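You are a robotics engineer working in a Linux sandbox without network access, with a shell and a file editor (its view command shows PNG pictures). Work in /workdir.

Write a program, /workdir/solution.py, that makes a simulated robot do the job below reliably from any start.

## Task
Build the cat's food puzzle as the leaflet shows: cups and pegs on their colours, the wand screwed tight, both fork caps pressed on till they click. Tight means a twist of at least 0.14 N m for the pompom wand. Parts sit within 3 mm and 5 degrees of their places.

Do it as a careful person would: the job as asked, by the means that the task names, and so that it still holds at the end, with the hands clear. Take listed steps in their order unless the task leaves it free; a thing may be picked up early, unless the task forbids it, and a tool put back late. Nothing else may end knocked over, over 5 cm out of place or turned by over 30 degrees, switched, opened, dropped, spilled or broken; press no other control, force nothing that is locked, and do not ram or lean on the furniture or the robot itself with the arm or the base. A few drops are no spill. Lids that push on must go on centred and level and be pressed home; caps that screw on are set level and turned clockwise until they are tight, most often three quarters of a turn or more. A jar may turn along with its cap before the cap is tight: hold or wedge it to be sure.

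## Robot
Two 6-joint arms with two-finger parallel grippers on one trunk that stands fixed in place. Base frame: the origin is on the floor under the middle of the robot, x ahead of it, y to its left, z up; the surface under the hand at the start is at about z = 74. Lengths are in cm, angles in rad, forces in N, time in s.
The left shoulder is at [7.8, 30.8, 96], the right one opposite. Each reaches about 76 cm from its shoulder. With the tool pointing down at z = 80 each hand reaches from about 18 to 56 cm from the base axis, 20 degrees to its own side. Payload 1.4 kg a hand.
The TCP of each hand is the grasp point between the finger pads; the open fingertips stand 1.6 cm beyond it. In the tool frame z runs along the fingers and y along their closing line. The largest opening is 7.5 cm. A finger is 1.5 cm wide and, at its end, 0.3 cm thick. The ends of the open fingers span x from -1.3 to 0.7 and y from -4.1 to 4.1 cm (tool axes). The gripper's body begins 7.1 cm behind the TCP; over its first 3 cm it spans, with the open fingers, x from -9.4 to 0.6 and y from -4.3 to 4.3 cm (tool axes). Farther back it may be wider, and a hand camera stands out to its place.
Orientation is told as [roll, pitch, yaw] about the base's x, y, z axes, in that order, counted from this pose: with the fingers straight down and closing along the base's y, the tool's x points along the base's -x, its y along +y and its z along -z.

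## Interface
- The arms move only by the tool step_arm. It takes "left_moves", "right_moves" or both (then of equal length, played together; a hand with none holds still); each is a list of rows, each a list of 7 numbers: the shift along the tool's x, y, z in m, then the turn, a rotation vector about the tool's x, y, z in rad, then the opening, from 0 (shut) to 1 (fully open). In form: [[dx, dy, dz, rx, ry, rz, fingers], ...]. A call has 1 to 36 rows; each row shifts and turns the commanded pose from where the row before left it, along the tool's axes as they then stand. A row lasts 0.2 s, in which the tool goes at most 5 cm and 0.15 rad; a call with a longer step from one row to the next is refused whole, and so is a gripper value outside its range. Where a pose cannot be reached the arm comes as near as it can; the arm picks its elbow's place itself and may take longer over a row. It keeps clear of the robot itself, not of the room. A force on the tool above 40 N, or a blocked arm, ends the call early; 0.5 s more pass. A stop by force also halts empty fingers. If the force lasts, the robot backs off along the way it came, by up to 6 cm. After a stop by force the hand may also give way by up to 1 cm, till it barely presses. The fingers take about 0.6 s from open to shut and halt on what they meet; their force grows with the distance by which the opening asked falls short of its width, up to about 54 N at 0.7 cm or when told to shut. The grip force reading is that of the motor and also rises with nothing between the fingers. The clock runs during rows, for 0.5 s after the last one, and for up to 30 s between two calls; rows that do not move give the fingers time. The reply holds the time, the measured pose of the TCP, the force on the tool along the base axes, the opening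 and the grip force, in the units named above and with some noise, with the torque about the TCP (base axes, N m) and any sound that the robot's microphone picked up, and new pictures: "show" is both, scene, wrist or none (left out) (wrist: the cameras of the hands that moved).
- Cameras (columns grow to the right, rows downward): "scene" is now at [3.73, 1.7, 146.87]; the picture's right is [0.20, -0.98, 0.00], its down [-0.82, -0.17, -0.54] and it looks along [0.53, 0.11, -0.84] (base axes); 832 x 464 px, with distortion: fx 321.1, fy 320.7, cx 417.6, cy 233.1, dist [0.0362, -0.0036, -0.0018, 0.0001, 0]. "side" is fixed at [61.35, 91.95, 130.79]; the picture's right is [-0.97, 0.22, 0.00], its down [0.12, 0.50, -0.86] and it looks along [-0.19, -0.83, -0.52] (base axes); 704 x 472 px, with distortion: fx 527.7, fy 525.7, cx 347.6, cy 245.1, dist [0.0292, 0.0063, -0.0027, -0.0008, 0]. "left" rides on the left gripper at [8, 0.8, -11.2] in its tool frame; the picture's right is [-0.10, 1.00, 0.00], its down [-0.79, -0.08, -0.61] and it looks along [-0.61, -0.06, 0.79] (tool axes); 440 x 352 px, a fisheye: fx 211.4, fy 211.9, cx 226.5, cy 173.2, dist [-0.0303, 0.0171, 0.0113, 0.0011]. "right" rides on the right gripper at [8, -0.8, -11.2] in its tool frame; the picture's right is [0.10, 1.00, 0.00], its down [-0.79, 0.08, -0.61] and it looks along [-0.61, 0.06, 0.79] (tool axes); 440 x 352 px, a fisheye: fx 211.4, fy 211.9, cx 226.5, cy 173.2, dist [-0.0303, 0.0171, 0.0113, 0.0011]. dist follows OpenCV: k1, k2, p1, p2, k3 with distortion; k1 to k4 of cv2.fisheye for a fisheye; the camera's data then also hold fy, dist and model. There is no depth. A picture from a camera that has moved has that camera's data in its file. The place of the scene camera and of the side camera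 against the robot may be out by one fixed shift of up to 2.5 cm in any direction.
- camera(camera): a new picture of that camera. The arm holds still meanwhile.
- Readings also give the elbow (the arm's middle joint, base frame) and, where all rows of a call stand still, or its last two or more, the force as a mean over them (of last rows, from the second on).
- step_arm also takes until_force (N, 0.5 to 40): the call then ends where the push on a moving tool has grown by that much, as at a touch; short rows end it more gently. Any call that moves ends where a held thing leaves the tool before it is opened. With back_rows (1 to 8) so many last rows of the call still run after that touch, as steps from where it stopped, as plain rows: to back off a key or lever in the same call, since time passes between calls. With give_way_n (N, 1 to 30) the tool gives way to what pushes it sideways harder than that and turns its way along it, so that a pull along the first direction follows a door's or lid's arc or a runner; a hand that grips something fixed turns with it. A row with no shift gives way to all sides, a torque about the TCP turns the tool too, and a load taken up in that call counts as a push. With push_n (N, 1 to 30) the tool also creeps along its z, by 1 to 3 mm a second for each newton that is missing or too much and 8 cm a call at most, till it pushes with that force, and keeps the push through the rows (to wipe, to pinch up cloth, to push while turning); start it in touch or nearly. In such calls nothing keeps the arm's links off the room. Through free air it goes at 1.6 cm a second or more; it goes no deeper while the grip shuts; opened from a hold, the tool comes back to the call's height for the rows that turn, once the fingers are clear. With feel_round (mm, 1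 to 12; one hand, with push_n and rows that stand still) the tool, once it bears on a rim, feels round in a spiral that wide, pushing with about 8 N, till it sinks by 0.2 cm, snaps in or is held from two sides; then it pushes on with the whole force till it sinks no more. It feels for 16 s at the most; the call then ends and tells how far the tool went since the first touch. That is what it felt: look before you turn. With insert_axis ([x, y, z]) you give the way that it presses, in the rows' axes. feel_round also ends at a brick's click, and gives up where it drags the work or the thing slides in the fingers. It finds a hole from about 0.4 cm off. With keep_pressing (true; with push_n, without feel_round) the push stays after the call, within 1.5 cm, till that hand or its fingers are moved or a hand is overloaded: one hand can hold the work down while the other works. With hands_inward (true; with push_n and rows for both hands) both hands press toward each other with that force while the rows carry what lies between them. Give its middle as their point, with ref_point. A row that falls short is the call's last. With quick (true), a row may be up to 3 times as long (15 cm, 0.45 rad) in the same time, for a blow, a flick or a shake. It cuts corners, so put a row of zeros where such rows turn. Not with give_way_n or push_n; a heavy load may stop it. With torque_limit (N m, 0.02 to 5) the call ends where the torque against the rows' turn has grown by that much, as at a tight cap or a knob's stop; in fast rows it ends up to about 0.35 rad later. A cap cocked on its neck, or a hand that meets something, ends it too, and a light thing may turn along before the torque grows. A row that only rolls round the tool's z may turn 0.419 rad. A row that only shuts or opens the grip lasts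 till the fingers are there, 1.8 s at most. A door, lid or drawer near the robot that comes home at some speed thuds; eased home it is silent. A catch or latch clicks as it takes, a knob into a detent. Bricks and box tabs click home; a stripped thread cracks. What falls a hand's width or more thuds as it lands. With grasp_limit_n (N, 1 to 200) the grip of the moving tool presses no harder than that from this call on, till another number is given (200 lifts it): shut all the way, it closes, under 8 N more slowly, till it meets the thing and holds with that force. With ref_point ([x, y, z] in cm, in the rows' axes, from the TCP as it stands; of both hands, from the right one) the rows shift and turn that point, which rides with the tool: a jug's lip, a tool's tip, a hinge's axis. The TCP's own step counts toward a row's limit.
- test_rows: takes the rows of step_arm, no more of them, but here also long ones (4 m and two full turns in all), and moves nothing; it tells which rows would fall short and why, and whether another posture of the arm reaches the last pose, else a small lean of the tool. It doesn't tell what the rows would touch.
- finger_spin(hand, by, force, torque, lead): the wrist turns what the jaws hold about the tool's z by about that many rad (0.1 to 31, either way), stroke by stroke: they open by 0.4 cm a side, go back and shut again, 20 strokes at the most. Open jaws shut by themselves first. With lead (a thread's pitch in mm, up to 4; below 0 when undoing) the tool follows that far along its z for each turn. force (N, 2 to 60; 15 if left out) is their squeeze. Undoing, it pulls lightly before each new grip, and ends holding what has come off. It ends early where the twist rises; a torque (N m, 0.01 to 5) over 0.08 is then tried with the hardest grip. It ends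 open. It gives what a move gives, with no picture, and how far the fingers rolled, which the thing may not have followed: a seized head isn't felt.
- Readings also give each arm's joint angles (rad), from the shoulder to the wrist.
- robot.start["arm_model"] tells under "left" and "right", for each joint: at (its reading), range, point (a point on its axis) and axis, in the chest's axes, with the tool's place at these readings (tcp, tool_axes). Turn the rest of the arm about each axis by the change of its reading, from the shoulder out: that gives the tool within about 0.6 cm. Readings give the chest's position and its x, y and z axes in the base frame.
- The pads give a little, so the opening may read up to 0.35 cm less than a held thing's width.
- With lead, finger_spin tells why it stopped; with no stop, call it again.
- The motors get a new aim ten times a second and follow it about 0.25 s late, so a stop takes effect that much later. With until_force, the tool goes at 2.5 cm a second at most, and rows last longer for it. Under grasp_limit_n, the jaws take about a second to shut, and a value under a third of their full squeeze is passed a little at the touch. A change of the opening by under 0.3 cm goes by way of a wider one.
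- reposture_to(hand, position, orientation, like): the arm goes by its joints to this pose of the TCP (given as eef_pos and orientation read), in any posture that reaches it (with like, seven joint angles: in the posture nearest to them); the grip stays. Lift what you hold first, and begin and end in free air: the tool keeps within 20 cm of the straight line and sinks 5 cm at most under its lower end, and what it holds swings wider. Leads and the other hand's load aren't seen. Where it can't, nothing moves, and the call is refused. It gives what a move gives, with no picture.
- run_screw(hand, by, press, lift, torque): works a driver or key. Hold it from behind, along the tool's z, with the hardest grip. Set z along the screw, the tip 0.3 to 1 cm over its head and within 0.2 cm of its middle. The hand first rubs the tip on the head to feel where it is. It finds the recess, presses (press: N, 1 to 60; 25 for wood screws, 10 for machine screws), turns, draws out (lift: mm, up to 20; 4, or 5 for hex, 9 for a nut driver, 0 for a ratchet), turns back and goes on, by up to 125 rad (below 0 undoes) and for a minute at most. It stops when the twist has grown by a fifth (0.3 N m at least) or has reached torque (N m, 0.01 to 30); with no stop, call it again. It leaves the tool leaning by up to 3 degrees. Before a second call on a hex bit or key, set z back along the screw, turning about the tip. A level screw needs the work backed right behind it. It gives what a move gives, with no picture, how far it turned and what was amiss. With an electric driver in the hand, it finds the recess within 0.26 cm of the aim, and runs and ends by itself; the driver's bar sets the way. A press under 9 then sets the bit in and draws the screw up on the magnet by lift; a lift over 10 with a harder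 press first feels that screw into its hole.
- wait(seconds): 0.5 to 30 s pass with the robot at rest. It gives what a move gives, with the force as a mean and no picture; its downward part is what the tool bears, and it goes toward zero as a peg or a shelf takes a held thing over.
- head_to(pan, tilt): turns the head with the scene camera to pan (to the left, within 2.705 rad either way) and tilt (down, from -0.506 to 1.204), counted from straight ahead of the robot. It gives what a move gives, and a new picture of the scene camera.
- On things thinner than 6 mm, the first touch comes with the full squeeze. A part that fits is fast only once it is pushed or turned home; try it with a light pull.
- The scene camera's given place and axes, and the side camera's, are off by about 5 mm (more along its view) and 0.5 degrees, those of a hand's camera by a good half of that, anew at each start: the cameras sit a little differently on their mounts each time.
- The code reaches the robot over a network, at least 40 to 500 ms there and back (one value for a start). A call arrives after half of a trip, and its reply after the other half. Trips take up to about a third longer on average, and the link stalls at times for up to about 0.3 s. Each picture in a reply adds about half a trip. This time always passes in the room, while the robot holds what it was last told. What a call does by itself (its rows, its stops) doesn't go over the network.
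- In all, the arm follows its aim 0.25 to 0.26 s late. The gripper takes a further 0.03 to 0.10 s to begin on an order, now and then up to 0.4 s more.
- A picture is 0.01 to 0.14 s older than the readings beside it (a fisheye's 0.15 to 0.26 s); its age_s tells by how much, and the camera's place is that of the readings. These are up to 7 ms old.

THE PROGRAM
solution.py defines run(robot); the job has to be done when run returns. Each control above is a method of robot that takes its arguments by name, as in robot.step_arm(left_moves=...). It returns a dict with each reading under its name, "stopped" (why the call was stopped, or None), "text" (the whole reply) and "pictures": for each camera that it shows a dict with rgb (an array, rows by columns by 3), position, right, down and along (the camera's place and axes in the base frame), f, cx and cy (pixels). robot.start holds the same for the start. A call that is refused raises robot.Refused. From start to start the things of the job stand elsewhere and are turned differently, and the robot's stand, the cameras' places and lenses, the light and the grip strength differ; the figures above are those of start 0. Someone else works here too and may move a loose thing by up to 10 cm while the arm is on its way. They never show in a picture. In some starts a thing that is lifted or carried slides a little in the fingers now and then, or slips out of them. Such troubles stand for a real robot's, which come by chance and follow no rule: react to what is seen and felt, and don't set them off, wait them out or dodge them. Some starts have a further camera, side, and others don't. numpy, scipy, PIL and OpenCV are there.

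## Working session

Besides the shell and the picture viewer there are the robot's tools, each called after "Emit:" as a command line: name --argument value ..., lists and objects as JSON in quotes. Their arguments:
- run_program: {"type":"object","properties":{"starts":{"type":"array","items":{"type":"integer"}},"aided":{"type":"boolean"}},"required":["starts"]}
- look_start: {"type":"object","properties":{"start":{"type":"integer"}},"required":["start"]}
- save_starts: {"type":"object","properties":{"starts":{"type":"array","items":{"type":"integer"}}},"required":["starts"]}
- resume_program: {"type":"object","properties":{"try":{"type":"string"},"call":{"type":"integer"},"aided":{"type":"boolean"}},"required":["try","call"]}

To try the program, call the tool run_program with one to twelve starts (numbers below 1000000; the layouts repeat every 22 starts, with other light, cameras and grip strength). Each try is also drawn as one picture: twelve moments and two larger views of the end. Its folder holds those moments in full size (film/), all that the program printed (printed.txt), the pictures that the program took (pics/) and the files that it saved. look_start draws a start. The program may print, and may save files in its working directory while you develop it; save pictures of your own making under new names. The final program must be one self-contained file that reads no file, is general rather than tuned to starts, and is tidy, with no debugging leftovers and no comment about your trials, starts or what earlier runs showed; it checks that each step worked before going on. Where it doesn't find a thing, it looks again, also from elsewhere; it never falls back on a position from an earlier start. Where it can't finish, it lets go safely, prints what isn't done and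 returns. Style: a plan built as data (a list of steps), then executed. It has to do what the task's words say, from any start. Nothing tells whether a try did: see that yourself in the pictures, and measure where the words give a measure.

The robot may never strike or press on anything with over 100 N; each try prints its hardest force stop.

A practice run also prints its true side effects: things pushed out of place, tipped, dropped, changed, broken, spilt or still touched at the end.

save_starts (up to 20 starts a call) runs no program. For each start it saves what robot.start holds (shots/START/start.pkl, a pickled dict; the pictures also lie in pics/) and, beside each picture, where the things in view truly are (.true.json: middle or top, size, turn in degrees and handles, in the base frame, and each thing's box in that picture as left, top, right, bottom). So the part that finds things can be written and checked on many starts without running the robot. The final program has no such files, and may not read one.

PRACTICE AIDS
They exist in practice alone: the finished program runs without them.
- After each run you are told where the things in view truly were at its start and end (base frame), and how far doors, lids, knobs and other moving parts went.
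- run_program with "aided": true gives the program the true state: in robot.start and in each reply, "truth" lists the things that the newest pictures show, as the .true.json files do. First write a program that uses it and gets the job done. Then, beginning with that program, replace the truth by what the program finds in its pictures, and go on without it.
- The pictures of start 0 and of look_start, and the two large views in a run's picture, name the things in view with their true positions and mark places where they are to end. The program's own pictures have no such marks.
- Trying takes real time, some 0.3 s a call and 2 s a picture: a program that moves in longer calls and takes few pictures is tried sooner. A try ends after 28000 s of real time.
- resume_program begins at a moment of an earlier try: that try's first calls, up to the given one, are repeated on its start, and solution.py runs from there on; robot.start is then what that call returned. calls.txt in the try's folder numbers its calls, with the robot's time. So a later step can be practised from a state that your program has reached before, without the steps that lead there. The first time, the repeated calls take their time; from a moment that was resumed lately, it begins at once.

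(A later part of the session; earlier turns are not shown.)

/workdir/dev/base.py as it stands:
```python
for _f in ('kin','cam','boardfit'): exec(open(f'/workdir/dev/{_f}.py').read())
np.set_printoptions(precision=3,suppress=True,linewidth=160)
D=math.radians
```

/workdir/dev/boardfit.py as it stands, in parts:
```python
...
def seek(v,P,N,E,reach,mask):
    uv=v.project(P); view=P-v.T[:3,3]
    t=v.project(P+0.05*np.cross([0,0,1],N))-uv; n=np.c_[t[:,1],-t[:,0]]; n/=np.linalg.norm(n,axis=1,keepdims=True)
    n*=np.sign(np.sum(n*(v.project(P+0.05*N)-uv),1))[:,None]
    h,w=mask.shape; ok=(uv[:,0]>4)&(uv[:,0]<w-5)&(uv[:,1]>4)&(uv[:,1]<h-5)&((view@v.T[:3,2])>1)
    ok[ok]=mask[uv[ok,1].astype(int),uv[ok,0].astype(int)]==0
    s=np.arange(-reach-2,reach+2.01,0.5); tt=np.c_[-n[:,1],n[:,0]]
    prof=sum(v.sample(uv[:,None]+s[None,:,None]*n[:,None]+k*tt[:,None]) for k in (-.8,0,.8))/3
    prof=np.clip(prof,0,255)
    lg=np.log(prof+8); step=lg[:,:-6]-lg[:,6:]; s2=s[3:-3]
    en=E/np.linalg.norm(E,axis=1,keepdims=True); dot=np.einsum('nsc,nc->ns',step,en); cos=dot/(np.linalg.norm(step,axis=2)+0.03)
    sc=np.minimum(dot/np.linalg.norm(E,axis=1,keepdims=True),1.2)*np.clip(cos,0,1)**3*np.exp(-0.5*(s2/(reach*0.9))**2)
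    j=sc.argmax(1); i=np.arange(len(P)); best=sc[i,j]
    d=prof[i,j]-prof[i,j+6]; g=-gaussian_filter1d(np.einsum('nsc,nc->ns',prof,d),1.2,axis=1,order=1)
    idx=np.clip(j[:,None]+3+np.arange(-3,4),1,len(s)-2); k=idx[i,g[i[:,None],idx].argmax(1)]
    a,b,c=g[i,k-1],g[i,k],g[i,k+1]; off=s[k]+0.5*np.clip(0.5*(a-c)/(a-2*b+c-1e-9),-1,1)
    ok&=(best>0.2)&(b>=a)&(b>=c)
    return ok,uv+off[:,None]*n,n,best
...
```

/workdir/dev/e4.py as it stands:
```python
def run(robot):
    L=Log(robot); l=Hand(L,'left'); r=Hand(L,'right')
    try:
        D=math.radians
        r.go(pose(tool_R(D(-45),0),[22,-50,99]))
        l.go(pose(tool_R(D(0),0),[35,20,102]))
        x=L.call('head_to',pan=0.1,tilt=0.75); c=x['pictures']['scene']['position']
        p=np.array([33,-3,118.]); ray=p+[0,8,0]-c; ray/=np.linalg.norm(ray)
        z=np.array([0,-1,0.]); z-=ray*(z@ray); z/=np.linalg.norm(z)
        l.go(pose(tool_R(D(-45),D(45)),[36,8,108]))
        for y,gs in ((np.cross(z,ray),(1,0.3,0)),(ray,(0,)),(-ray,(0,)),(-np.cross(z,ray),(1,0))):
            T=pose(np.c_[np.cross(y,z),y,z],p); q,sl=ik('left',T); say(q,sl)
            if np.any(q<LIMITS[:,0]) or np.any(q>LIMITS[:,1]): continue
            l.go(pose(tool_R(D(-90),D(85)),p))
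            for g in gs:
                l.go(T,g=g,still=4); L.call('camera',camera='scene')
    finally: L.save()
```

View /workdir/v/a.png

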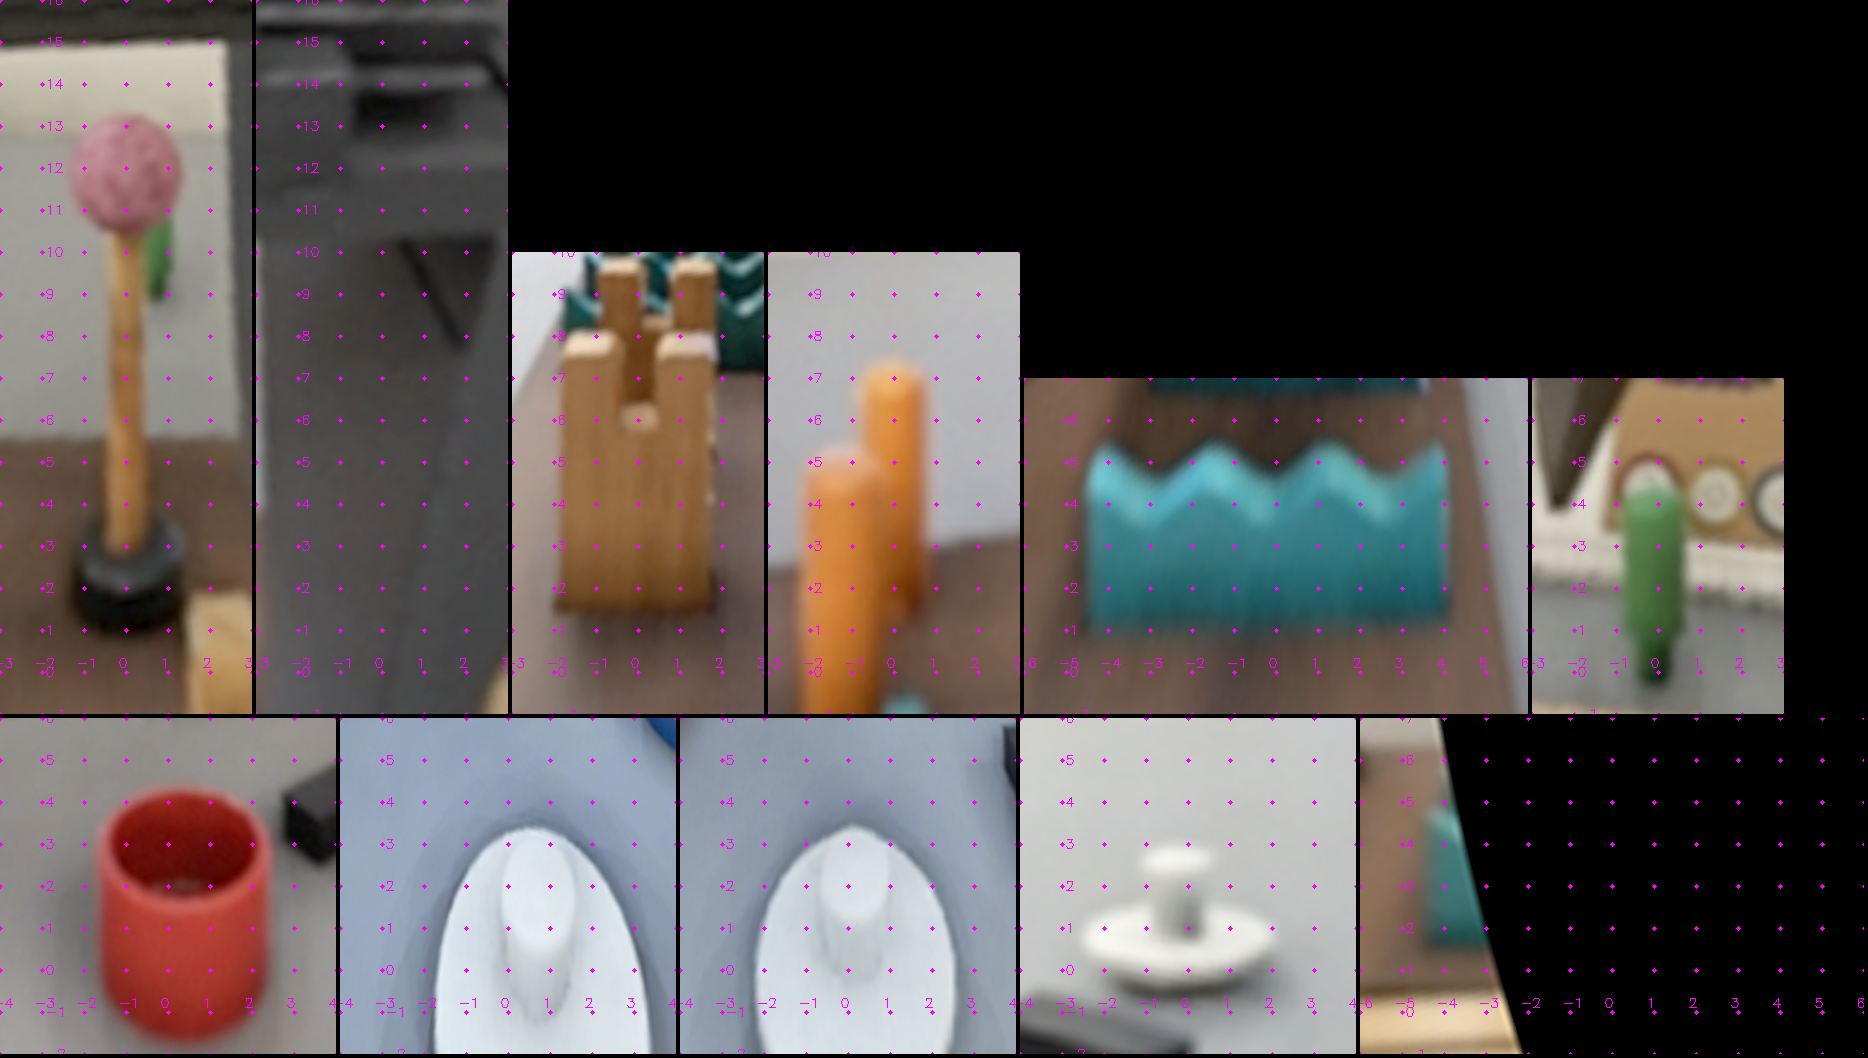

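```bash
mkdir -p /workdir/src && cd /workdir && cat > src/a_geometry.py <<'E'
"""Builds the cat's food puzzle with two arms, a head camera and two hand cameras.

Lengths are in cm and angles in rad. A pose is a 4 x 4 matrix in the base frame.
"""
import itertools
import math
from dataclasses import dataclass, field

import cv2
import numpy as np
from scipy.ndimage import gaussian_filter1d
from scipy.spatial import ConvexHull
from scipy.spatial.transform import Rotation

# ----------------------------------------------------------------------------- geometry

DEG = math.pi / 180
UP = np.array([0.0, 0.0, 1.0])
DOWN = np.diag([-1.0, 1.0, -1.0])


def rot(v):
    return cv2.Rodrigues(np.asarray(v, float))[0]


def rotvec(R):
    return Rotation.from_matrix(R).as_rotvec()


def rx(a):
    return rot([a, 0, 0])


def ry(a):
    return rot([0, a, 0])


def rz(a):
    return rot([0, 0, a])


def pose(R=None, p=(0, 0, 0)):
    T = np.eye(4)
    if R is not None:
        T[:3, :3] = R
    T[:3, 3] = p
    return T


def at(x, y, z, yaw=0.0):
    return pose(rz(yaw), (x, y, z))


def inv(T):
    return pose(T[:3, :3].T, -T[:3, :3].T @ T[:3, 3])


def apply(T, points):
    return np.asarray(points, float) @ T[:3, :3].T + T[:3, 3]


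def shifted(T, d):
    return pose(T[:3, :3], T[:3, 3] + d)


def raised(T, h):
    return shifted(T, h * UP)


def nudged(T, twist):
    """T turned about its own origin by twist[:3] and shifted by twist[3:], both in base axes."""
    return pose(rot(twist[:3]) @ T[:3, :3], T[:3, 3] + twist[3:])


def between(A, B):
    """The twist that nudges A to B."""
    return np.r_[rotvec(B[:3, :3] @ A[:3, :3].T), B[:3, 3] - A[:3, 3]]


def turned(T, v, about):
    R = rot(v)
    return pose(R @ T[:3, :3], about + R @ (T[:3, 3] - about))


def norm(v):
    return float(np.linalg.norm(v))


def unit(v):
    return v / (np.linalg.norm(v, axis=-1, keepdims=True) + 1e-12)


def wrap(a):
    return (a + math.pi) % (2 * math.pi) - math.pi


def heading(T):
    return math.atan2(T[1, 0], T[0, 0])


def angle(u, v):
    return math.acos(np.clip(unit(u) @ unit(v), -1, 1))


def aligning(u, v):
    """The rotation vector that takes direction u to v."""
    return unit(np.cross(u, v)) * angle(u, v)


def tool_axes(yaw, tilt=0.0):
    """Fingers closing level, pointing down and leaning by tilt toward the heading yaw."""
    return rz(yaw) @ ry(-tilt) @ DOWN


# ----------------------------------------------------------------------------- kinematics

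SIDE = {"left": 1.0, "right": -1.0}
JOINT_RANGE = np.array([[-2.58, 3.01], [-1.53, 2.05], [0.035, 3.05], [-1.535, 1.535], [0.035, 3.1], [-2.059, 2.059]])
UPPER_ARM, FOREARM, FOREARM_BEND = 26.4, math.hypot(24.5, 6.0), math.atan2(6.0, 24.5)
FLANGE = np.array([[0, 0, 1], [0, 1, 0], [-1, 0, 0.0]])


def arm_base(side):
    return np.array([6.0, 30.0 * SIDE[side], 96.0])


def forward(side, q):
    """The tool's pose at these joint angles, and the places of the elbow and the wrist."""
    s = SIDE[side]
    R = rz(-s * q[0])
    elbow = arm_base(side) + R @ [2, 0, 0] + R @ ry(q[1]) @ [0, 0, UPPER_ARM]
    R = R @ ry(q[1] + q[2] - math.pi / 2)
    wrist = elbow + R @ [24.5, 0, 6.0]
    R = R @ ry(q[3])
    hand = wrist + R @ [7.4, 0, 0]
    R = R @ rz(s * (q[4] - math.pi / 2)) @ rx(-s * q[5])
    return pose(R @ FLANGE, hand + R @ [16.63, 0, -4.4]), elbow, wrist


def joints(side, T):
    """Joint angles for one tool pose or a stack of them, and the reach to spare in cm."""
    s = SIDE[side]
    y, z = T[..., :3, 1], T[..., :3, 2]
    w = T[..., :3, 3] - 4.4 * T[..., :3, 0] - 16.63 * z - arm_base(side)
    swing = np.arctan2(w[..., 1], w[..., 0])
    c, n = np.cos(swing), np.sin(swing)
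    aside = np.arcsin(np.clip(c * z[..., 1] - n * z[..., 0], -1, 1))
    pitch = np.arctan2(-z[..., 2], c * z[..., 0] + n * z[..., 1])
    out = np.hypot(w[..., 0], w[..., 1]) - 2 - 7.4 * np.cos(pitch)
    high = w[..., 2] + 7.4 * np.sin(pitch)
    span = np.hypot(out, high)
    bend = np.arccos(np.clip((span**2 - UPPER_ARM**2 - FOREARM**2) / (2 * UPPER_ARM * FOREARM), -1, 1))
    shoulder = np.arctan2(out, high) - np.arctan2(FOREARM * np.sin(bend), UPPER_ARM + FOREARM * np.cos(bend))
    elbow = bend + FOREARM_BEND
    y_out, y_side = c * y[..., 0] + n * y[..., 1], c * y[..., 1] - n * y[..., 0]
    y_along = np.cos(pitch) * y_out - np.sin(pitch) * y[..., 2]
    roll = np.arctan2(np.sin(pitch) * y_out + np.cos(pitch) * y[..., 2], np.cos(aside) * y_side - np.sin(aside) * y_along)
    q = np.stack([-s * swing, shoulder, elbow, pitch - shoulder - elbow + math.pi / 2, math.pi / 2 + s * aside, -s * roll], -1)
    return q, UPPER_ARM + FOREARM - span


def room(side, T):
    """How far inside the arm's range a pose lies, in cm; a joint's degree counts as a quarter of a cm."""
    q, spare = joints(side, T)
    inside = np.minimum(q - JOINT_RANGE[:, 0], JOINT_RANGE[:, 1] - q).min(-1)
    return np.minimum(spare, inside / DEG / 4)


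E
cat > src/c_vision.py <<'E'
# ----------------------------------------------------------------------------- pictures


class View:
    """One picture with its lens, and the camera's pose as told (given) and as it is believed to be (T)."""

    def __init__(self, picture):
        self.rgb = np.asarray(picture["rgb"])
        self.image = self.rgb.astype(np.float32)
        U, _, V = np.linalg.svd(np.array([picture["right"], picture["down"], picture["along"]], float).T)
        self.given = pose(U @ V, picture["position"])
        self.T = self.given.copy()
        self.f = np.array([picture["f"], picture.get("fy", picture["f"])], float)
        self.centre = np.array([picture["cx"], picture["cy"]], float)
        self.k = np.r_[np.asarray(picture.get("dist", ()), float), np.zeros(5)][:5]
        self.fisheye = picture.get("model") == "fisheye"
        self.size = np.array(self.rgb.shape[1::-1])

    @property
    def eye(self):
        return self.T[:3, 3]

    def project(self, points):
        Q, k = (np.asarray(points, float) - self.eye) @ self.T[:3, :3], self.k
        if self.fisheye:
            r = np.hypot(Q[..., 0], Q[..., 1]) + 1e-9
            t = np.arctan2(r, Q[..., 2])
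            s = t * t
            flat = Q[..., :2] * (t * (1 + s * (k[0] + s * (k[1] + s * (k[2] + s * k[3])))) / r)[..., None]
        else:
            depth = np.maximum(Q[..., 2], 1e-3)
            x, y = np.clip(Q[..., 0] / depth, -2, 2), np.clip(Q[..., 1] / depth, -2, 2)
            s = x * x + y * y
            d = 1 + s * (k[0] + s * (k[1] + s * k[4]))
            flat = np.stack([x * d + 2 * k[2] * x * y + k[3] * (s + 2 * x * x),
                             y * d + k[2] * (s + 2 * y * y) + 2 * k[3] * x * y], -1)
        return flat * self.f + self.centre

    def rays(self, pixels):
        m, k = (np.asarray(pixels, float) - self.centre) / self.f, self.k
        if self.fisheye:
            d = np.linalg.norm(m, axis=-1, keepdims=True) + 1e-9
            t = d
            for _ in range(6):
                s = t * t
                t = d / (1 + s * (k[0] + s * (k[1] + s * (k[2] + s * k[3]))))
            local = np.concatenate([m / d * np.sin(t), np.cos(t)], -1)
        else:
            m = cv2.undistortPoints(m.reshape(-1, 1, 2), np.eye(3), k).reshape(m.shape)
            local = unit(np.concatenate([m, np.ones(m.shape[:-1] + (1,))], -1))
        return local @ self.T[:3, :3].T

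    def on_level(self, pixels, z):
        d = self.rays(pixels)
        return self.eye + d * ((z - self.eye[2]) / np.minimum(d[..., 2], -1e-3))[..., None]

    def shows(self, pixels, border=4):
        inside = ((pixels > border) & (pixels < self.size - 1 - border)).all(-1)
        return inside & (np.linalg.norm(pixels - self.centre, axis=-1) < 226 - border) if self.fisheye else inside

    def sample(self, pixels, image=None, how=cv2.INTER_CUBIC):
        image = self.image if image is None else image
        grid = pixels.reshape(-1, pixels.shape[-2], 2).astype(np.float32)
        values = cv2.remap(image, grid, None, how, borderMode=cv2.BORDER_REPLICATE)
        return values.reshape(pixels.shape[:-1] + image.shape[2:])


def tone(rgb):
    """Log colour as two hue axes and a brightness axis. Differences of tones don't depend on the light's colour."""
    return np.log(np.clip(rgb, 0, 255) + 10.0) @ TONE_AXES


TONE_AXES = np.array([[0.707, 0.408, 0.26], [-0.707, 0.408, 0.26], [0.0, -0.816, 0.26]])


def cast(eye, rays, things, swell=0.0):
    """For each ray: how far off it meets the first thing, that thing's index (-1: none) and its colour."""
    far = np.where(rays[:, 2] < -1e-3, (TABLE - eye[2]) / np.minimum(rays[:, 2], -1e-3), 1e4)
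    hit = np.full(len(rays), -1)
    colour = np.tile(np.array(COLOURS["table"], float), (len(rays), 1))
    for i, thing in enumerate(things):
        pad = swell if thing.vague else 0.0
        start, d = apply(inv(thing.T), eye), rays @ thing.T[:3, :3]
        for solid in thing.shape.solids:
            to = solid.middle - start
            near = np.flatnonzero(d @ to > math.sqrt(max(to @ to - (solid.radius + pad) ** 2, 0)) - 1e-6 - (norm(to) < solid.radius + pad) * 1e3)
            if not len(near):
                continue
            slope = d[near] @ solid.planes[:, :3].T
            t = -(solid.planes[:, :3] @ start + solid.planes[:, 3] - pad) / np.where(abs(slope) < 1e-9, 1e-9, slope)
            enter, leave = np.where(slope < 0, t, -1e9).max(1), np.where(slope >= 0, t, 1e9).min(1)
            first = (enter < leave) & (enter > 0) & (enter < far[near])
            near = near[first]
            far[near], hit[near], colour[near] = enter[first], i, COLOURS[solid.colour or thing.colour]
    return far, hit, colour


@dataclass
class Outline:
    """Points on a thing's visible edges (in its own frame), the edges' normals in the picture and the tone step across them."""
    thing: object
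    points: np.ndarray
    normals: np.ndarray
    steps: np.ndarray
    pixels: np.ndarray = None
    found: np.ndarray = None

    def misses(self, view):
        return np.sum((view.project(apply(self.thing.T, self.points)) - self.pixels) * self.normals, 1)

    def agreeing(self, view, within=0.9):
        return self.found & (abs(self.misses(view)) < within) if len(self.points) else np.zeros(0, bool)


def outline(view, thing, things):
    """What should show of a thing's silhouette and markings among all the things."""
    local, tangent, outward, marked = thing.shape.edges(apply(inv(thing.T), view.eye))
    R = thing.T[:3, :3]
    points = apply(thing.T, local)
    pixels = view.project(points)
    along = view.project(points + 0.02 * tangent @ R.T) - pixels
    normals = unit(along[:, ::-1] * [1, -1])
    normals *= np.sign(np.sum(normals * (view.project(points + 0.02 * outward @ R.T) - pixels), 1))[:, None]
    keep = view.shows(pixels) & ((points - view.eye) @ view.T[:3, 2] > 1)
    cell = np.c_[np.floor(pixels / 2.5), np.round(np.arctan2(normals[:, 1], normals[:, 0]) / 1.6)]
    keep = np.flatnonzero(keep)[np.unique(cell[keep], axis=0, return_index=True)[1]]
    local, points, pixels, normals, marked = local[keep], points[keep], pixels[keep], normals[keep], marked[keep]
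    if not len(local):
        return Outline(thing, local, normals, marked, pixels, np.zeros(0, bool))
    things = [thing] + [t for t in things if t is not thing]
    rays = view.rays(pixels + np.array([0, -1.2, 2.0])[:, None, None] * normals)
    far, hit, colour = (a.reshape((3, -1) + a.shape[1:]) for a in cast(view.eye, rays.reshape(-1, 3), things, 0.25))
    vague = np.array([t.vague for t in things] + [False])[hit]
    depth = np.linalg.norm(points - view.eye, axis=1)
    plain = ~marked.any(1)
    steps = np.where(plain[:, None], tone(colour[1]) - tone(colour[2]), marked)
    keep = (far[0] > depth - 0.25) & (hit[1] == 0) & ~vague[2] & (np.linalg.norm(steps, axis=1) > 0.09)
    keep &= np.where(plain, (hit[2] <= 0) | (far[2] > depth - 0.8), hit[2] == 0)
    return Outline(thing, local[keep], normals[keep], steps[keep], pixels[keep], np.zeros(keep.sum(), bool))


def likeness(seen, wanted):
    """How well tone steps in the picture match the wanted ones, from 0 to about 1."""
    size = np.linalg.norm(wanted, axis=-1)
    along = np.sum(seen * wanted, -1) / size
    return np.clip(along / np.minimum(size, 0.5), 0, 1.3) * np.clip(along / (np.linalg.norm(seen, axis=-1) + 0.02), 0, 1) ** 2


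def match(view, line, reach):
    """Moves each of an outline's pixels across its edge, by up to reach, to where the picture shows that edge."""
    if not len(line.points):
        return line
    s = np.arange(-reach - 2.5, reach + 2.51, 0.5)
    across = line.pixels[:, None] + s[:, None] * line.normals[:, None]
    side = (line.normals[:, ::-1] * [1, -1])[:, None]
    profile = np.clip(sum(view.sample(across + k * side) for k in (-0.8, 0, 0.8)) / 3, 0, 255)
    tones = tone(profile)
    step = tones[:, :-6] - tones[:, 6:]
    like = likeness(step, line.steps[:, None])
    strength = np.linalg.norm(step, axis=-1)
    score = like * (0.7 + 0.3 * strength / (strength.max(1, keepdims=True) + 1e-6)) * np.exp(-0.5 * (s[3:-3] / (0.9 * reach)) ** 2)
    rows, j = np.arange(len(score)), score.argmax(1)
    light = (profile / 255) ** GAMMA
    slope = -gaussian_filter1d(np.einsum("nsc,nc->ns", light, light[rows, j] - light[rows, j + 6]), 1.3, axis=1, order=1)
    near = np.clip(j[:, None] + 3 + np.arange(-3, 4), 1, len(s) - 2)
    k = near[rows, slope[rows[:, None], near].argmax(1)]
    a, b, c = slope[rows, k - 1], slope[rows, k], slope[rows, k + 1]
    offset = s[k] + 0.5 * np.clip(0.5 * (a - c) / (a - 2 * b + c - 1e-12), -1, 1)
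    line.pixels = line.pixels + offset[:, None] * line.normals
    line.found = (like[rows, j] > 0.25) & (b >= a) & (b >= c)
    return line


GAMMA = 1.0


def levers(view, line, about):
    """How each miss of an outline grows with a twist of its thing about a point."""
    points = apply(line.thing.T, line.points)
    here = view.project(points)
    pull = np.stack([np.sum((view.project(points + 0.01 * e) - here) * line.normals, 1) for e in np.eye(3)], 1) / 0.01
    return np.c_[np.cross(points - about, pull), pull]


def trust(view, line, reach):
    """Weights of an outline's points in a fit: those far off count little, and many count as fewer."""
    scale = max(0.45, reach / 5)
    return line.found / (1 + (line.misses(view) / scale) ** 2) ** 1.5 / (scale**2 * max(1.5, math.sqrt(line.found.sum()) / 5))


def fit(views, thing, things, freedom, reaches=(6, 4, 2.5, 2)):
    """Fits a thing's pose to pictures. The columns of freedom are the twists it may take, each as long as is likely.

    Returns the share of its outline that the pictures bear out, and the number of those points."""
    start, x = thing.T, np.zeros(freedom.shape[1])
    for reach in reaches:
        lines = [(view, match(view, outline(view, thing, things), reach)) for view in views]
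        lines = [(view, line) for view, line in lines if len(line.points)]
        for _ in range(4):
            H, g = np.eye(len(x)), x.copy()
            for view, line in lines:
                J, w = levers(view, line, thing.T[:3, 3]) @ freedom, trust(view, line, reach)
                H += J.T @ (J * w[:, None])
                g += J.T @ (w * line.misses(view))
            x = x - np.linalg.solve(H, g)
            thing.T = nudged(start, freedom @ x)
    good = sum(int(line.agreeing(view).sum()) for view, line in lines)
    return good / max(1, sum(len(line.points) for _, line in lines)), good


E
cat > src/b_shapes.py <<'E'
# ----------------------------------------------------------------------------- shapes

TABLE = 74.0
COLOURS = {
    "table": (150, 151, 156), "wood": (225, 197, 148), "edge": (150, 115, 70), "hole": (75, 48, 22), "dark": (88, 62, 48),
    "pit": (22, 14, 10), "fork": (178, 125, 65), "black": (36, 36, 40), "white": (232, 232, 232), "steel": (175, 185, 200),
    "pink": (205, 125, 150), "purple": (95, 45, 125), "teal": (35, 105, 105), "orange": (215, 115, 35),
    "green": (60, 120, 55), "red": (175, 35, 28), "yellow": (190, 150, 35), "blue": (28, 70, 140),
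    "red ring": (215, 75, 60), "yellow ring": (230, 208, 80), "blue ring": (68, 115, 175),
    "orange ring": (230, 152, 75), "green ring": (88, 148, 80), "robot": (52, 52, 54), "paper": (232, 228, 218),
}


class Solid:
    """A convex piece: the planes of its faces, and points along its edges with the two faces that meet there."""

    def __init__(self, corners, colour=None, ball=False, spacing=0.2):
        self.corners, self.colour, self.ball = np.asarray(corners, float), colour, ball
        hull = ConvexHull(self.corners)
        self.planes, face = np.unique(np.round(hull.equations, 5) + 0.0, axis=0, return_inverse=True)
        face = face.ravel()
        self.middle = (self.corners.min(0) + self.corners.max(0)) / 2
        self.radius = np.linalg.norm(self.corners - self.middle, axis=1).max()
        points, tangents, faces = [], [], []
        for i, (simplex, neighbours) in enumerate(zip(hull.simplices, hull.neighbors)):
            for k, j in enumerate(neighbours):
                if j > i and self.planes[face[i], :3] @ self.planes[face[j], :3] < 0.9999:
                    a, b = self.corners[np.delete(simplex, k)]
                    n = max(1, round(norm(b - a) / spacing))
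                    points.append(a + (b - a) * (np.arange(n)[:, None] + 0.5) / n)
                    tangents += [unit(b - a)] * n
                    faces += [(face[i], face[j])] * n
        self.points, self.tangents, self.faces = np.concatenate(points), np.array(tangents), np.array(faces)

    def silhouette(self, eye):
        if self.ball:
            d = eye - self.middle
            u = unit(np.cross(d, [0.3, 0.5, 0.8]))
            ring = circle(1, 48) @ [u, np.cross(unit(d), u)]
            lean = min(self.radius / norm(d), 0.9)
            return self.middle + self.radius * (ring * math.sqrt(1 - lean**2) + unit(d) * lean), np.cross(unit(d), ring), ring
        front = (self.planes[:, :3] @ eye + self.planes[:, 3] > 0)[self.faces]
        rim = front[:, 0] != front[:, 1]
        return self.points[rim], self.tangents[rim], self.planes[self.faces[rim], :3].sum(1)

    def distance(self, points):
        return (points @ self.planes[:, :3].T + self.planes[:, 3]).max(-1)


def circle(r, n=32):
    a = np.arange(n) * 2 * math.pi / n
    return r * np.c_[np.cos(a), np.sin(a)]


def box(x, y, z, colour=None, spacing=0.2):
    """A box; each side is given by its two ends or by half its length."""
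    return Solid(list(itertools.product(*[s if np.ndim(s) else (-s, s) for s in (x, y, z)])), colour, spacing=spacing)


def lathe(profile, colour=None, n=32, T=np.eye(4)):
    return Solid(apply(T, [(*p, z) for r, z in profile for p in circle(r, n)]), colour)


def slab(profile, half, colour=None):
    return Solid([(x, y, z) for y, z in profile for x in (-half, half)], colour)


def ball(r, z, colour):
    corners = [(*p, z + r * math.sin(a)) for a in np.linspace(-1.4, 1.4, 9) for p in circle(r * math.cos(a), 12)]
    return Solid(corners, colour, ball=True)


def marking(corners, z, inside, outside, spacing=0.25):
    """A level, anticlockwise outline with a known colour on either side."""
    rows = []
    for a, b in zip(corners, np.roll(corners, -1, 0)):
        n, t = max(1, round(norm(b - a) / spacing)), unit(b - a)
        rows += [(*(a + (b - a) * (i + 0.5) / n), z, *t, 0, t[1], -t[0], 0, *COLOURS[inside], *COLOURS[outside]) for i in range(n)]
    return np.array(rows)


def disc(x, y, r):
    n = max(12, round(r * 24))
    return circle(r / math.cos(math.pi / n), n) + (x, y)


def oblong(x, y, dx, dy):
    return np.array([(x - dx, y - dy), (x + dx, y - dy), (x + dx, y + dy), (x - dx, y + dy)])


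class Shape:
    """Convex solids and markings that make up a thing."""

    def __init__(self, solids, markings=()):
        self.solids = solids
        self.markings = np.concatenate(markings) if len(markings) else np.zeros((0, 15))
        self.corners = np.concatenate([s.corners for s in solids])
        self.middle = (self.corners.min(0) + self.corners.max(0)) / 2
        self.radius = np.linalg.norm(self.corners - self.middle, axis=1).max()

    def edges(self, eye):
        parts = [np.c_[np.hstack(rim), np.zeros((len(rim[0]), 3))] for rim in (s.silhouette(eye) for s in self.solids)]
        m = self.markings[self.markings[:, 2] < eye[2]]
        rows = np.concatenate(parts + [np.c_[m[:, :9], tone(m[:, 9:12]) - tone(m[:, 12:])]])
        return rows[:, :3], rows[:, 3:6], rows[:, 6:9], rows[:, 9:]

    def distance(self, points):
        return np.min([s.distance(points) for s in self.solids], 0)


@dataclass(eq=False)
class Thing:
    """Something in the room. A vague thing only hides and hinders: its shape is a rough one."""
    kind: str
    shape: Shape
    colour: str
    T: np.ndarray = None
    vague: bool = False


E
cat > dev/dims.py <<'E'
DIM=dict(bt=2.4,ht=1.6,hw=12.0,hl=10.3,hx=0,hy=0,
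 hfu=-8.6,hfv=-4.7,hku=4.4,hkv=-4.7,hpu=-8.6,hpv=3.8,hpv2=8.2,hwu=7.0,hwv=5.0,hr=0.47,
 wr=1.3,wh=1.2,wc=0.1,sr=0.45,br=1.3,bz=10.2,
 pr=0.8,pt=1.1,ptr=0.45,pc=0.15,tall=6.8,short=4.5,
 kw=1.8,kt=0.5,kh=7.4,kn=0.5,kd=5.6,kc=0.2,
 fl=4.2,ft=0.3,fh=4.4,fv=3.6,
 cr=2.1,ch=3.0,cc=0.1,ci=1.85,
 lp=1.75,lz0=0.6,lz1=0.9,lr=2.25,ls=0.65,lk=0.85,lkz=2.4,lh=3.0,
 al=2.1,aw=0.8,ah=1.4,
 dr=2.3,dl=4.0,xr=0.4,xl=6.2)
def shapes(d):
    g=type('d',(),d); S={}
    m=[marking(disc(u,-6.6,2.8),g.bt,c+' ring','wood') for u,c in ((-12.2,'red'),(-6.2,'yellow'),(-0.2,'blue'))]
    m+=[marking(oblong(u,5,.51,1.81),g.bt,'hole','wood') for u in (-13.6,-2.6)]+[marking(oblong(u,-4.8,.32,4.22),g.bt,'hole','wood',0.4) for u in (6.6,10.2,13.8)]
    for c,v,us in (('orange',8,(4.8,9.2,13.6)),('green',3.6,(7,11.4))):
        for u in us: m+=[marking(disc(u,v,1.2),g.bt,c+' ring','wood'),marking(disc(u,v,.46),g.bt,'hole','wood')]
    S['board']=Shape([box(16,10.5,(0,g.bt),spacing=0.5)],m)
    S['holder']=Shape([box(g.hw,g.hl,(0,g.ht),spacing=0.4)],[marking(disc(g.hpu+u,v,g.hr),g.ht,'pit','dark') for u,v in ((4.6,g.hpv),(6.9,g.hpv2))])
    S['wand']=Shape([lathe([(g.wr,0),(g.wr,g.wh-g.wc),(g.wr-g.wc,g.wh)],'black'),lathe([(g.sr,g.wh),(g.sr,g.bz)],'fork',24),ball(g.br,g.bz,'pink')])
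    for k in ('tall','short'):
        S[k]=Shape([lathe([(g.ptr,0),(g.ptr,g.pt)],n=24),lathe([(g.pr,g.pt),(g.pr,d[k]-g.pc),(g.pr-g.pc,d[k])])])
    S['fork']=Shape([box(g.kt,g.kw,(0,g.kd))]+[slab([(s*g.kw,g.kd-.5),(s*g.kw,g.kh),(s*(g.kn+g.kc),g.kh),(s*g.kn,g.kh-g.kc),(s*g.kn,g.kd-.5)],g.kt) for s in (-1,1)])
    w=g.fl/3
    S['fence']=Shape([box(g.ft,g.fl,(0,g.fv))]+[slab([(max(y-w,-g.fl),g.fv),(min(y+w,g.fl),g.fv),(y,g.fh)],g.ft) for y in (-g.fl,-w,w,g.fl)])
    S['cup']=Shape([lathe([(g.cr-g.cc,0),(g.cr,g.cc),(g.cr,g.ch)],n=48)])
    S['lid']=Shape([lathe([(g.lp,0),(g.lp,g.lz0)]),lathe([(g.lr,g.lz0),(g.lr,g.lz1)],n=48),lathe([(g.ls,g.lz1),(g.ls,g.lkz)],n=24),lathe([(g.lk,g.lkz),(g.lk,g.lh)],n=24)])
    S['cap']=Shape([box(g.aw,g.al,(0,g.ah))])
    X=pose(ry(math.pi/2)@rz(math.pi/6))
    S['drum']=Shape([lathe([(g.dr,-g.dl),(g.dr,g.dl)],n=6,T=X),lathe([(g.xr,-g.xl),(g.xr,g.xl)],'steel',16,X)])
    return S
FD=dict(fx=0.6,tipz=1.6,tipx=-0.5,bx=-3.6,t0=0.3,t1=0.62,t2=1.35,fx2=0.6,iy=0.0)
def finger(s,d=FD):
    g=type('d',(),d)
    def sec(z,x0,x1,t): return [(x,s*y,z) for x in (x0,x1) for y in (g.iy,g.iy+t)]
    z1,z2=-0.5,-2.5; bk=lambda z:g.tipx+(g.bx-g.tipx)*(g.tipz-z)/(g.tipz-z2)
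    return [Solid(sec(g.tipz,g.tipx,g.fx,g.t0)+sec(z1,bk(z1),g.fx,g.t1)),Solid(sec(z1,bk(z1),g.fx,g.t1)+sec(z2,g.bx,g.fx2,g.t2)),Solid(sec(z2,g.bx,g.fx2,g.t2)+sec(-5.3,-7.5,0.6,3.0)),box((-9.4,.6),sorted((0,3.0*s)),(-7.1,-5.3))]
E
cat > dev/base2.py <<'E'
import pickle,time,glob,json
for _f in ('a_geometry','b_shapes','c_vision'): exec(open(f'/workdir/src/{_f}.py').read())
exec(open('/workdir/dev/dims.py').read())
np.set_printoptions(precision=3,suppress=True,linewidth=160)
from scipy.optimize import least_squares
def save(im,f): cv2.imwrite(f,im[...,::-1])
def draw(v,lines,scale=3,crop=None):
    im=cv2.resize(v.rgb,None,fx=scale,fy=scale,interpolation=cv2.INTER_CUBIC)
    for l in lines:
        if not len(l.points): continue
        P=v.project(apply(l.thing.T,l.points)); ok=l.agreeing(v)
        for p,o in zip(P,ok): cv2.circle(im,(int(round(((p[0]+.5)*scale-.5)*8)),int(round(((p[1]+.5)*scale-.5)*8))),8,(0,255,0) if o else (255,0,255),-1,cv2.LINE_AA,3)
    if crop is not None:
        c,r=crop; im=cv2.copyMakeBorder(im,2000,2000,2000,2000,0); x,y=(np.clip(np.array(c),-100,900)*scale+2000).astype(int); r=int(r*scale); im=im[y-r:y+r,x-r:x+r]
    return im[::-1,::-1].copy() if v.fisheye else im
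def tile(ims,cols):
    h=max(i.shape[0] for i in ims); w=max(i.shape[1] for i in ims)
    ims=[cv2.copyMakeBorder(i,0,h-i.shape[0],0,w-i.shape[1],0) for i in ims]
    while len(ims)%cols: ims.append(ims[0]*0)
    return np.vstack([np.hstack(ims[i:i+cols]) for i in range(0,len(ims),cols)])
def read_pose(r,hand): return pose(Rotation.from_euler('xyz',r[hand+'_orientation']).as_matrix()@DOWN, r[hand+'_eef_pos'])
E
cat > dev/conv.py <<'E'
exec(open('dev/base.py').read())
out=[]
for f,run in (('v3','003_start0'),('v5','005_start22')):
    log=pickle.load(open(f'runs/{run}/log.pkl','rb'))
    for v in pickle.load(open(f'dev/{f}.pkl','rb')):
        if v.i==0 or (f=='v5' and (22<v.i<41 and v.i not in (24,37) or v.i>53)): continue
        T=v.T.copy(); T[2,3]+=0.4; tool=v.tool.copy(); tool[2,3]+=0.4
        out.append(dict(pic=log[v.i][2]['pictures'][v.name],T=T,tool=tool,name=f'{f}{v.name[0]}{v.i}',g=v.read[v.name+'_grip_width'],cnt=v.cnt))
pickle.dump(out,open('dev/vv.pkl','wb')); print(len(out))
E
python3 dev/conv.py
cat > dev/ba2.py <<'E'
exec(open('dev/base2.py').read())
V=[]
for d in pickle.load(open('dev/vv.pkl','rb')):
    v=View(d['pic']); v.T=d['T']; v.name=d['name']; v.C=inv(d['tool'])@d['T']; v.g=d['g']; V.append(v)
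FS={s:Shape(finger(s)) for s in (-1,1)}; BODY=Shape([box((-9.4,.6),4.6,(-9.5,-7.1)),box((-7.3,-1.5),2.9,(-20,-9))])
def grip(v):
    T=v.T@inv(v.C); return [Thing('f',FS[s],'robot',T@at(0,s*v.g/2,0),True) for s in (-1,1)]+[Thing('b',BODY,'robot',T,True)]
P0=dict(holder=[48.9,-24.6,-92*DEG],cup0=[60.4,35.3,0],cup1=[30,47.6,0],cup2=[31.4,25.7,0],lid0=[29.2,35.7,0],lid1=[47.9,34.3,0],lid2=[39.6,50.7,0],short0=[69.2,-1.2,0],short1=[71.7,-34.4,0],cap0=[61.8,28.8,10*DEG],cap1=[45.8,26.9,50*DEG],drum=[66.0,46.0,10*DEG])
def build(d,P):
    S=shapes(d); g=type('d',(),d); H=at(*P['holder'][:2],TABLE,P['holder'][2])
    T=[Thing('board',S['board'],'wood',at(52.2,6,TABLE,-84*DEG)),Thing('holder',S['holder'],'dark',H)]
    T+=[Thing('fence',S['fence'],'teal',H@at(g.hfu+4*i,g.hfv,0.4)) for i in range(3)]
    T+=[Thing('fork',S['fork'],'fork',H@at(g.hku+5*i,g.hkv,0.4)) for i in range(2)]
    T+=[Thing('tall',S['tall'],'orange',H@at(g.hpu+u,v,0.5)) for u,v in ((0,g.hpv),(9.2,g.hpv),(2.3,g.hpv2))]
    T+=[Thing('wand',S['wand'],'fork',H@at(g.hwu,g.hwv,g.ht))]
    for k,c in zip(list(P)[1:],('red','yellow','blue','white','white','white','green','green','black','black','purple')):
        T.append(Thing(k,S[k.rstrip('012')],c,at(*P[k][:2],TABLE+(g.dr*.866 if k=='drum' else 0),P[k][2])))
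    return T
if __name__=='__main__':
    T=build(DIM,P0); N={v.name:v for v in V}
    ims=[]
    for n in ('v5r8','v3r14','v3l35','v5l47'):
        v=N[n]; t0=time.time(); L=[match(v,outline(v,t,T+grip(v)),3) for t in T]; print(time.time()-t0); ims.append(draw(v,L,2))
    save(tile(ims,2),'v/a.png')
E
python3 dev/ba2.py
```

```text
51
0.22057771682739258
0.17927265167236328
0.10375547409057617
0.11933183670043945
```

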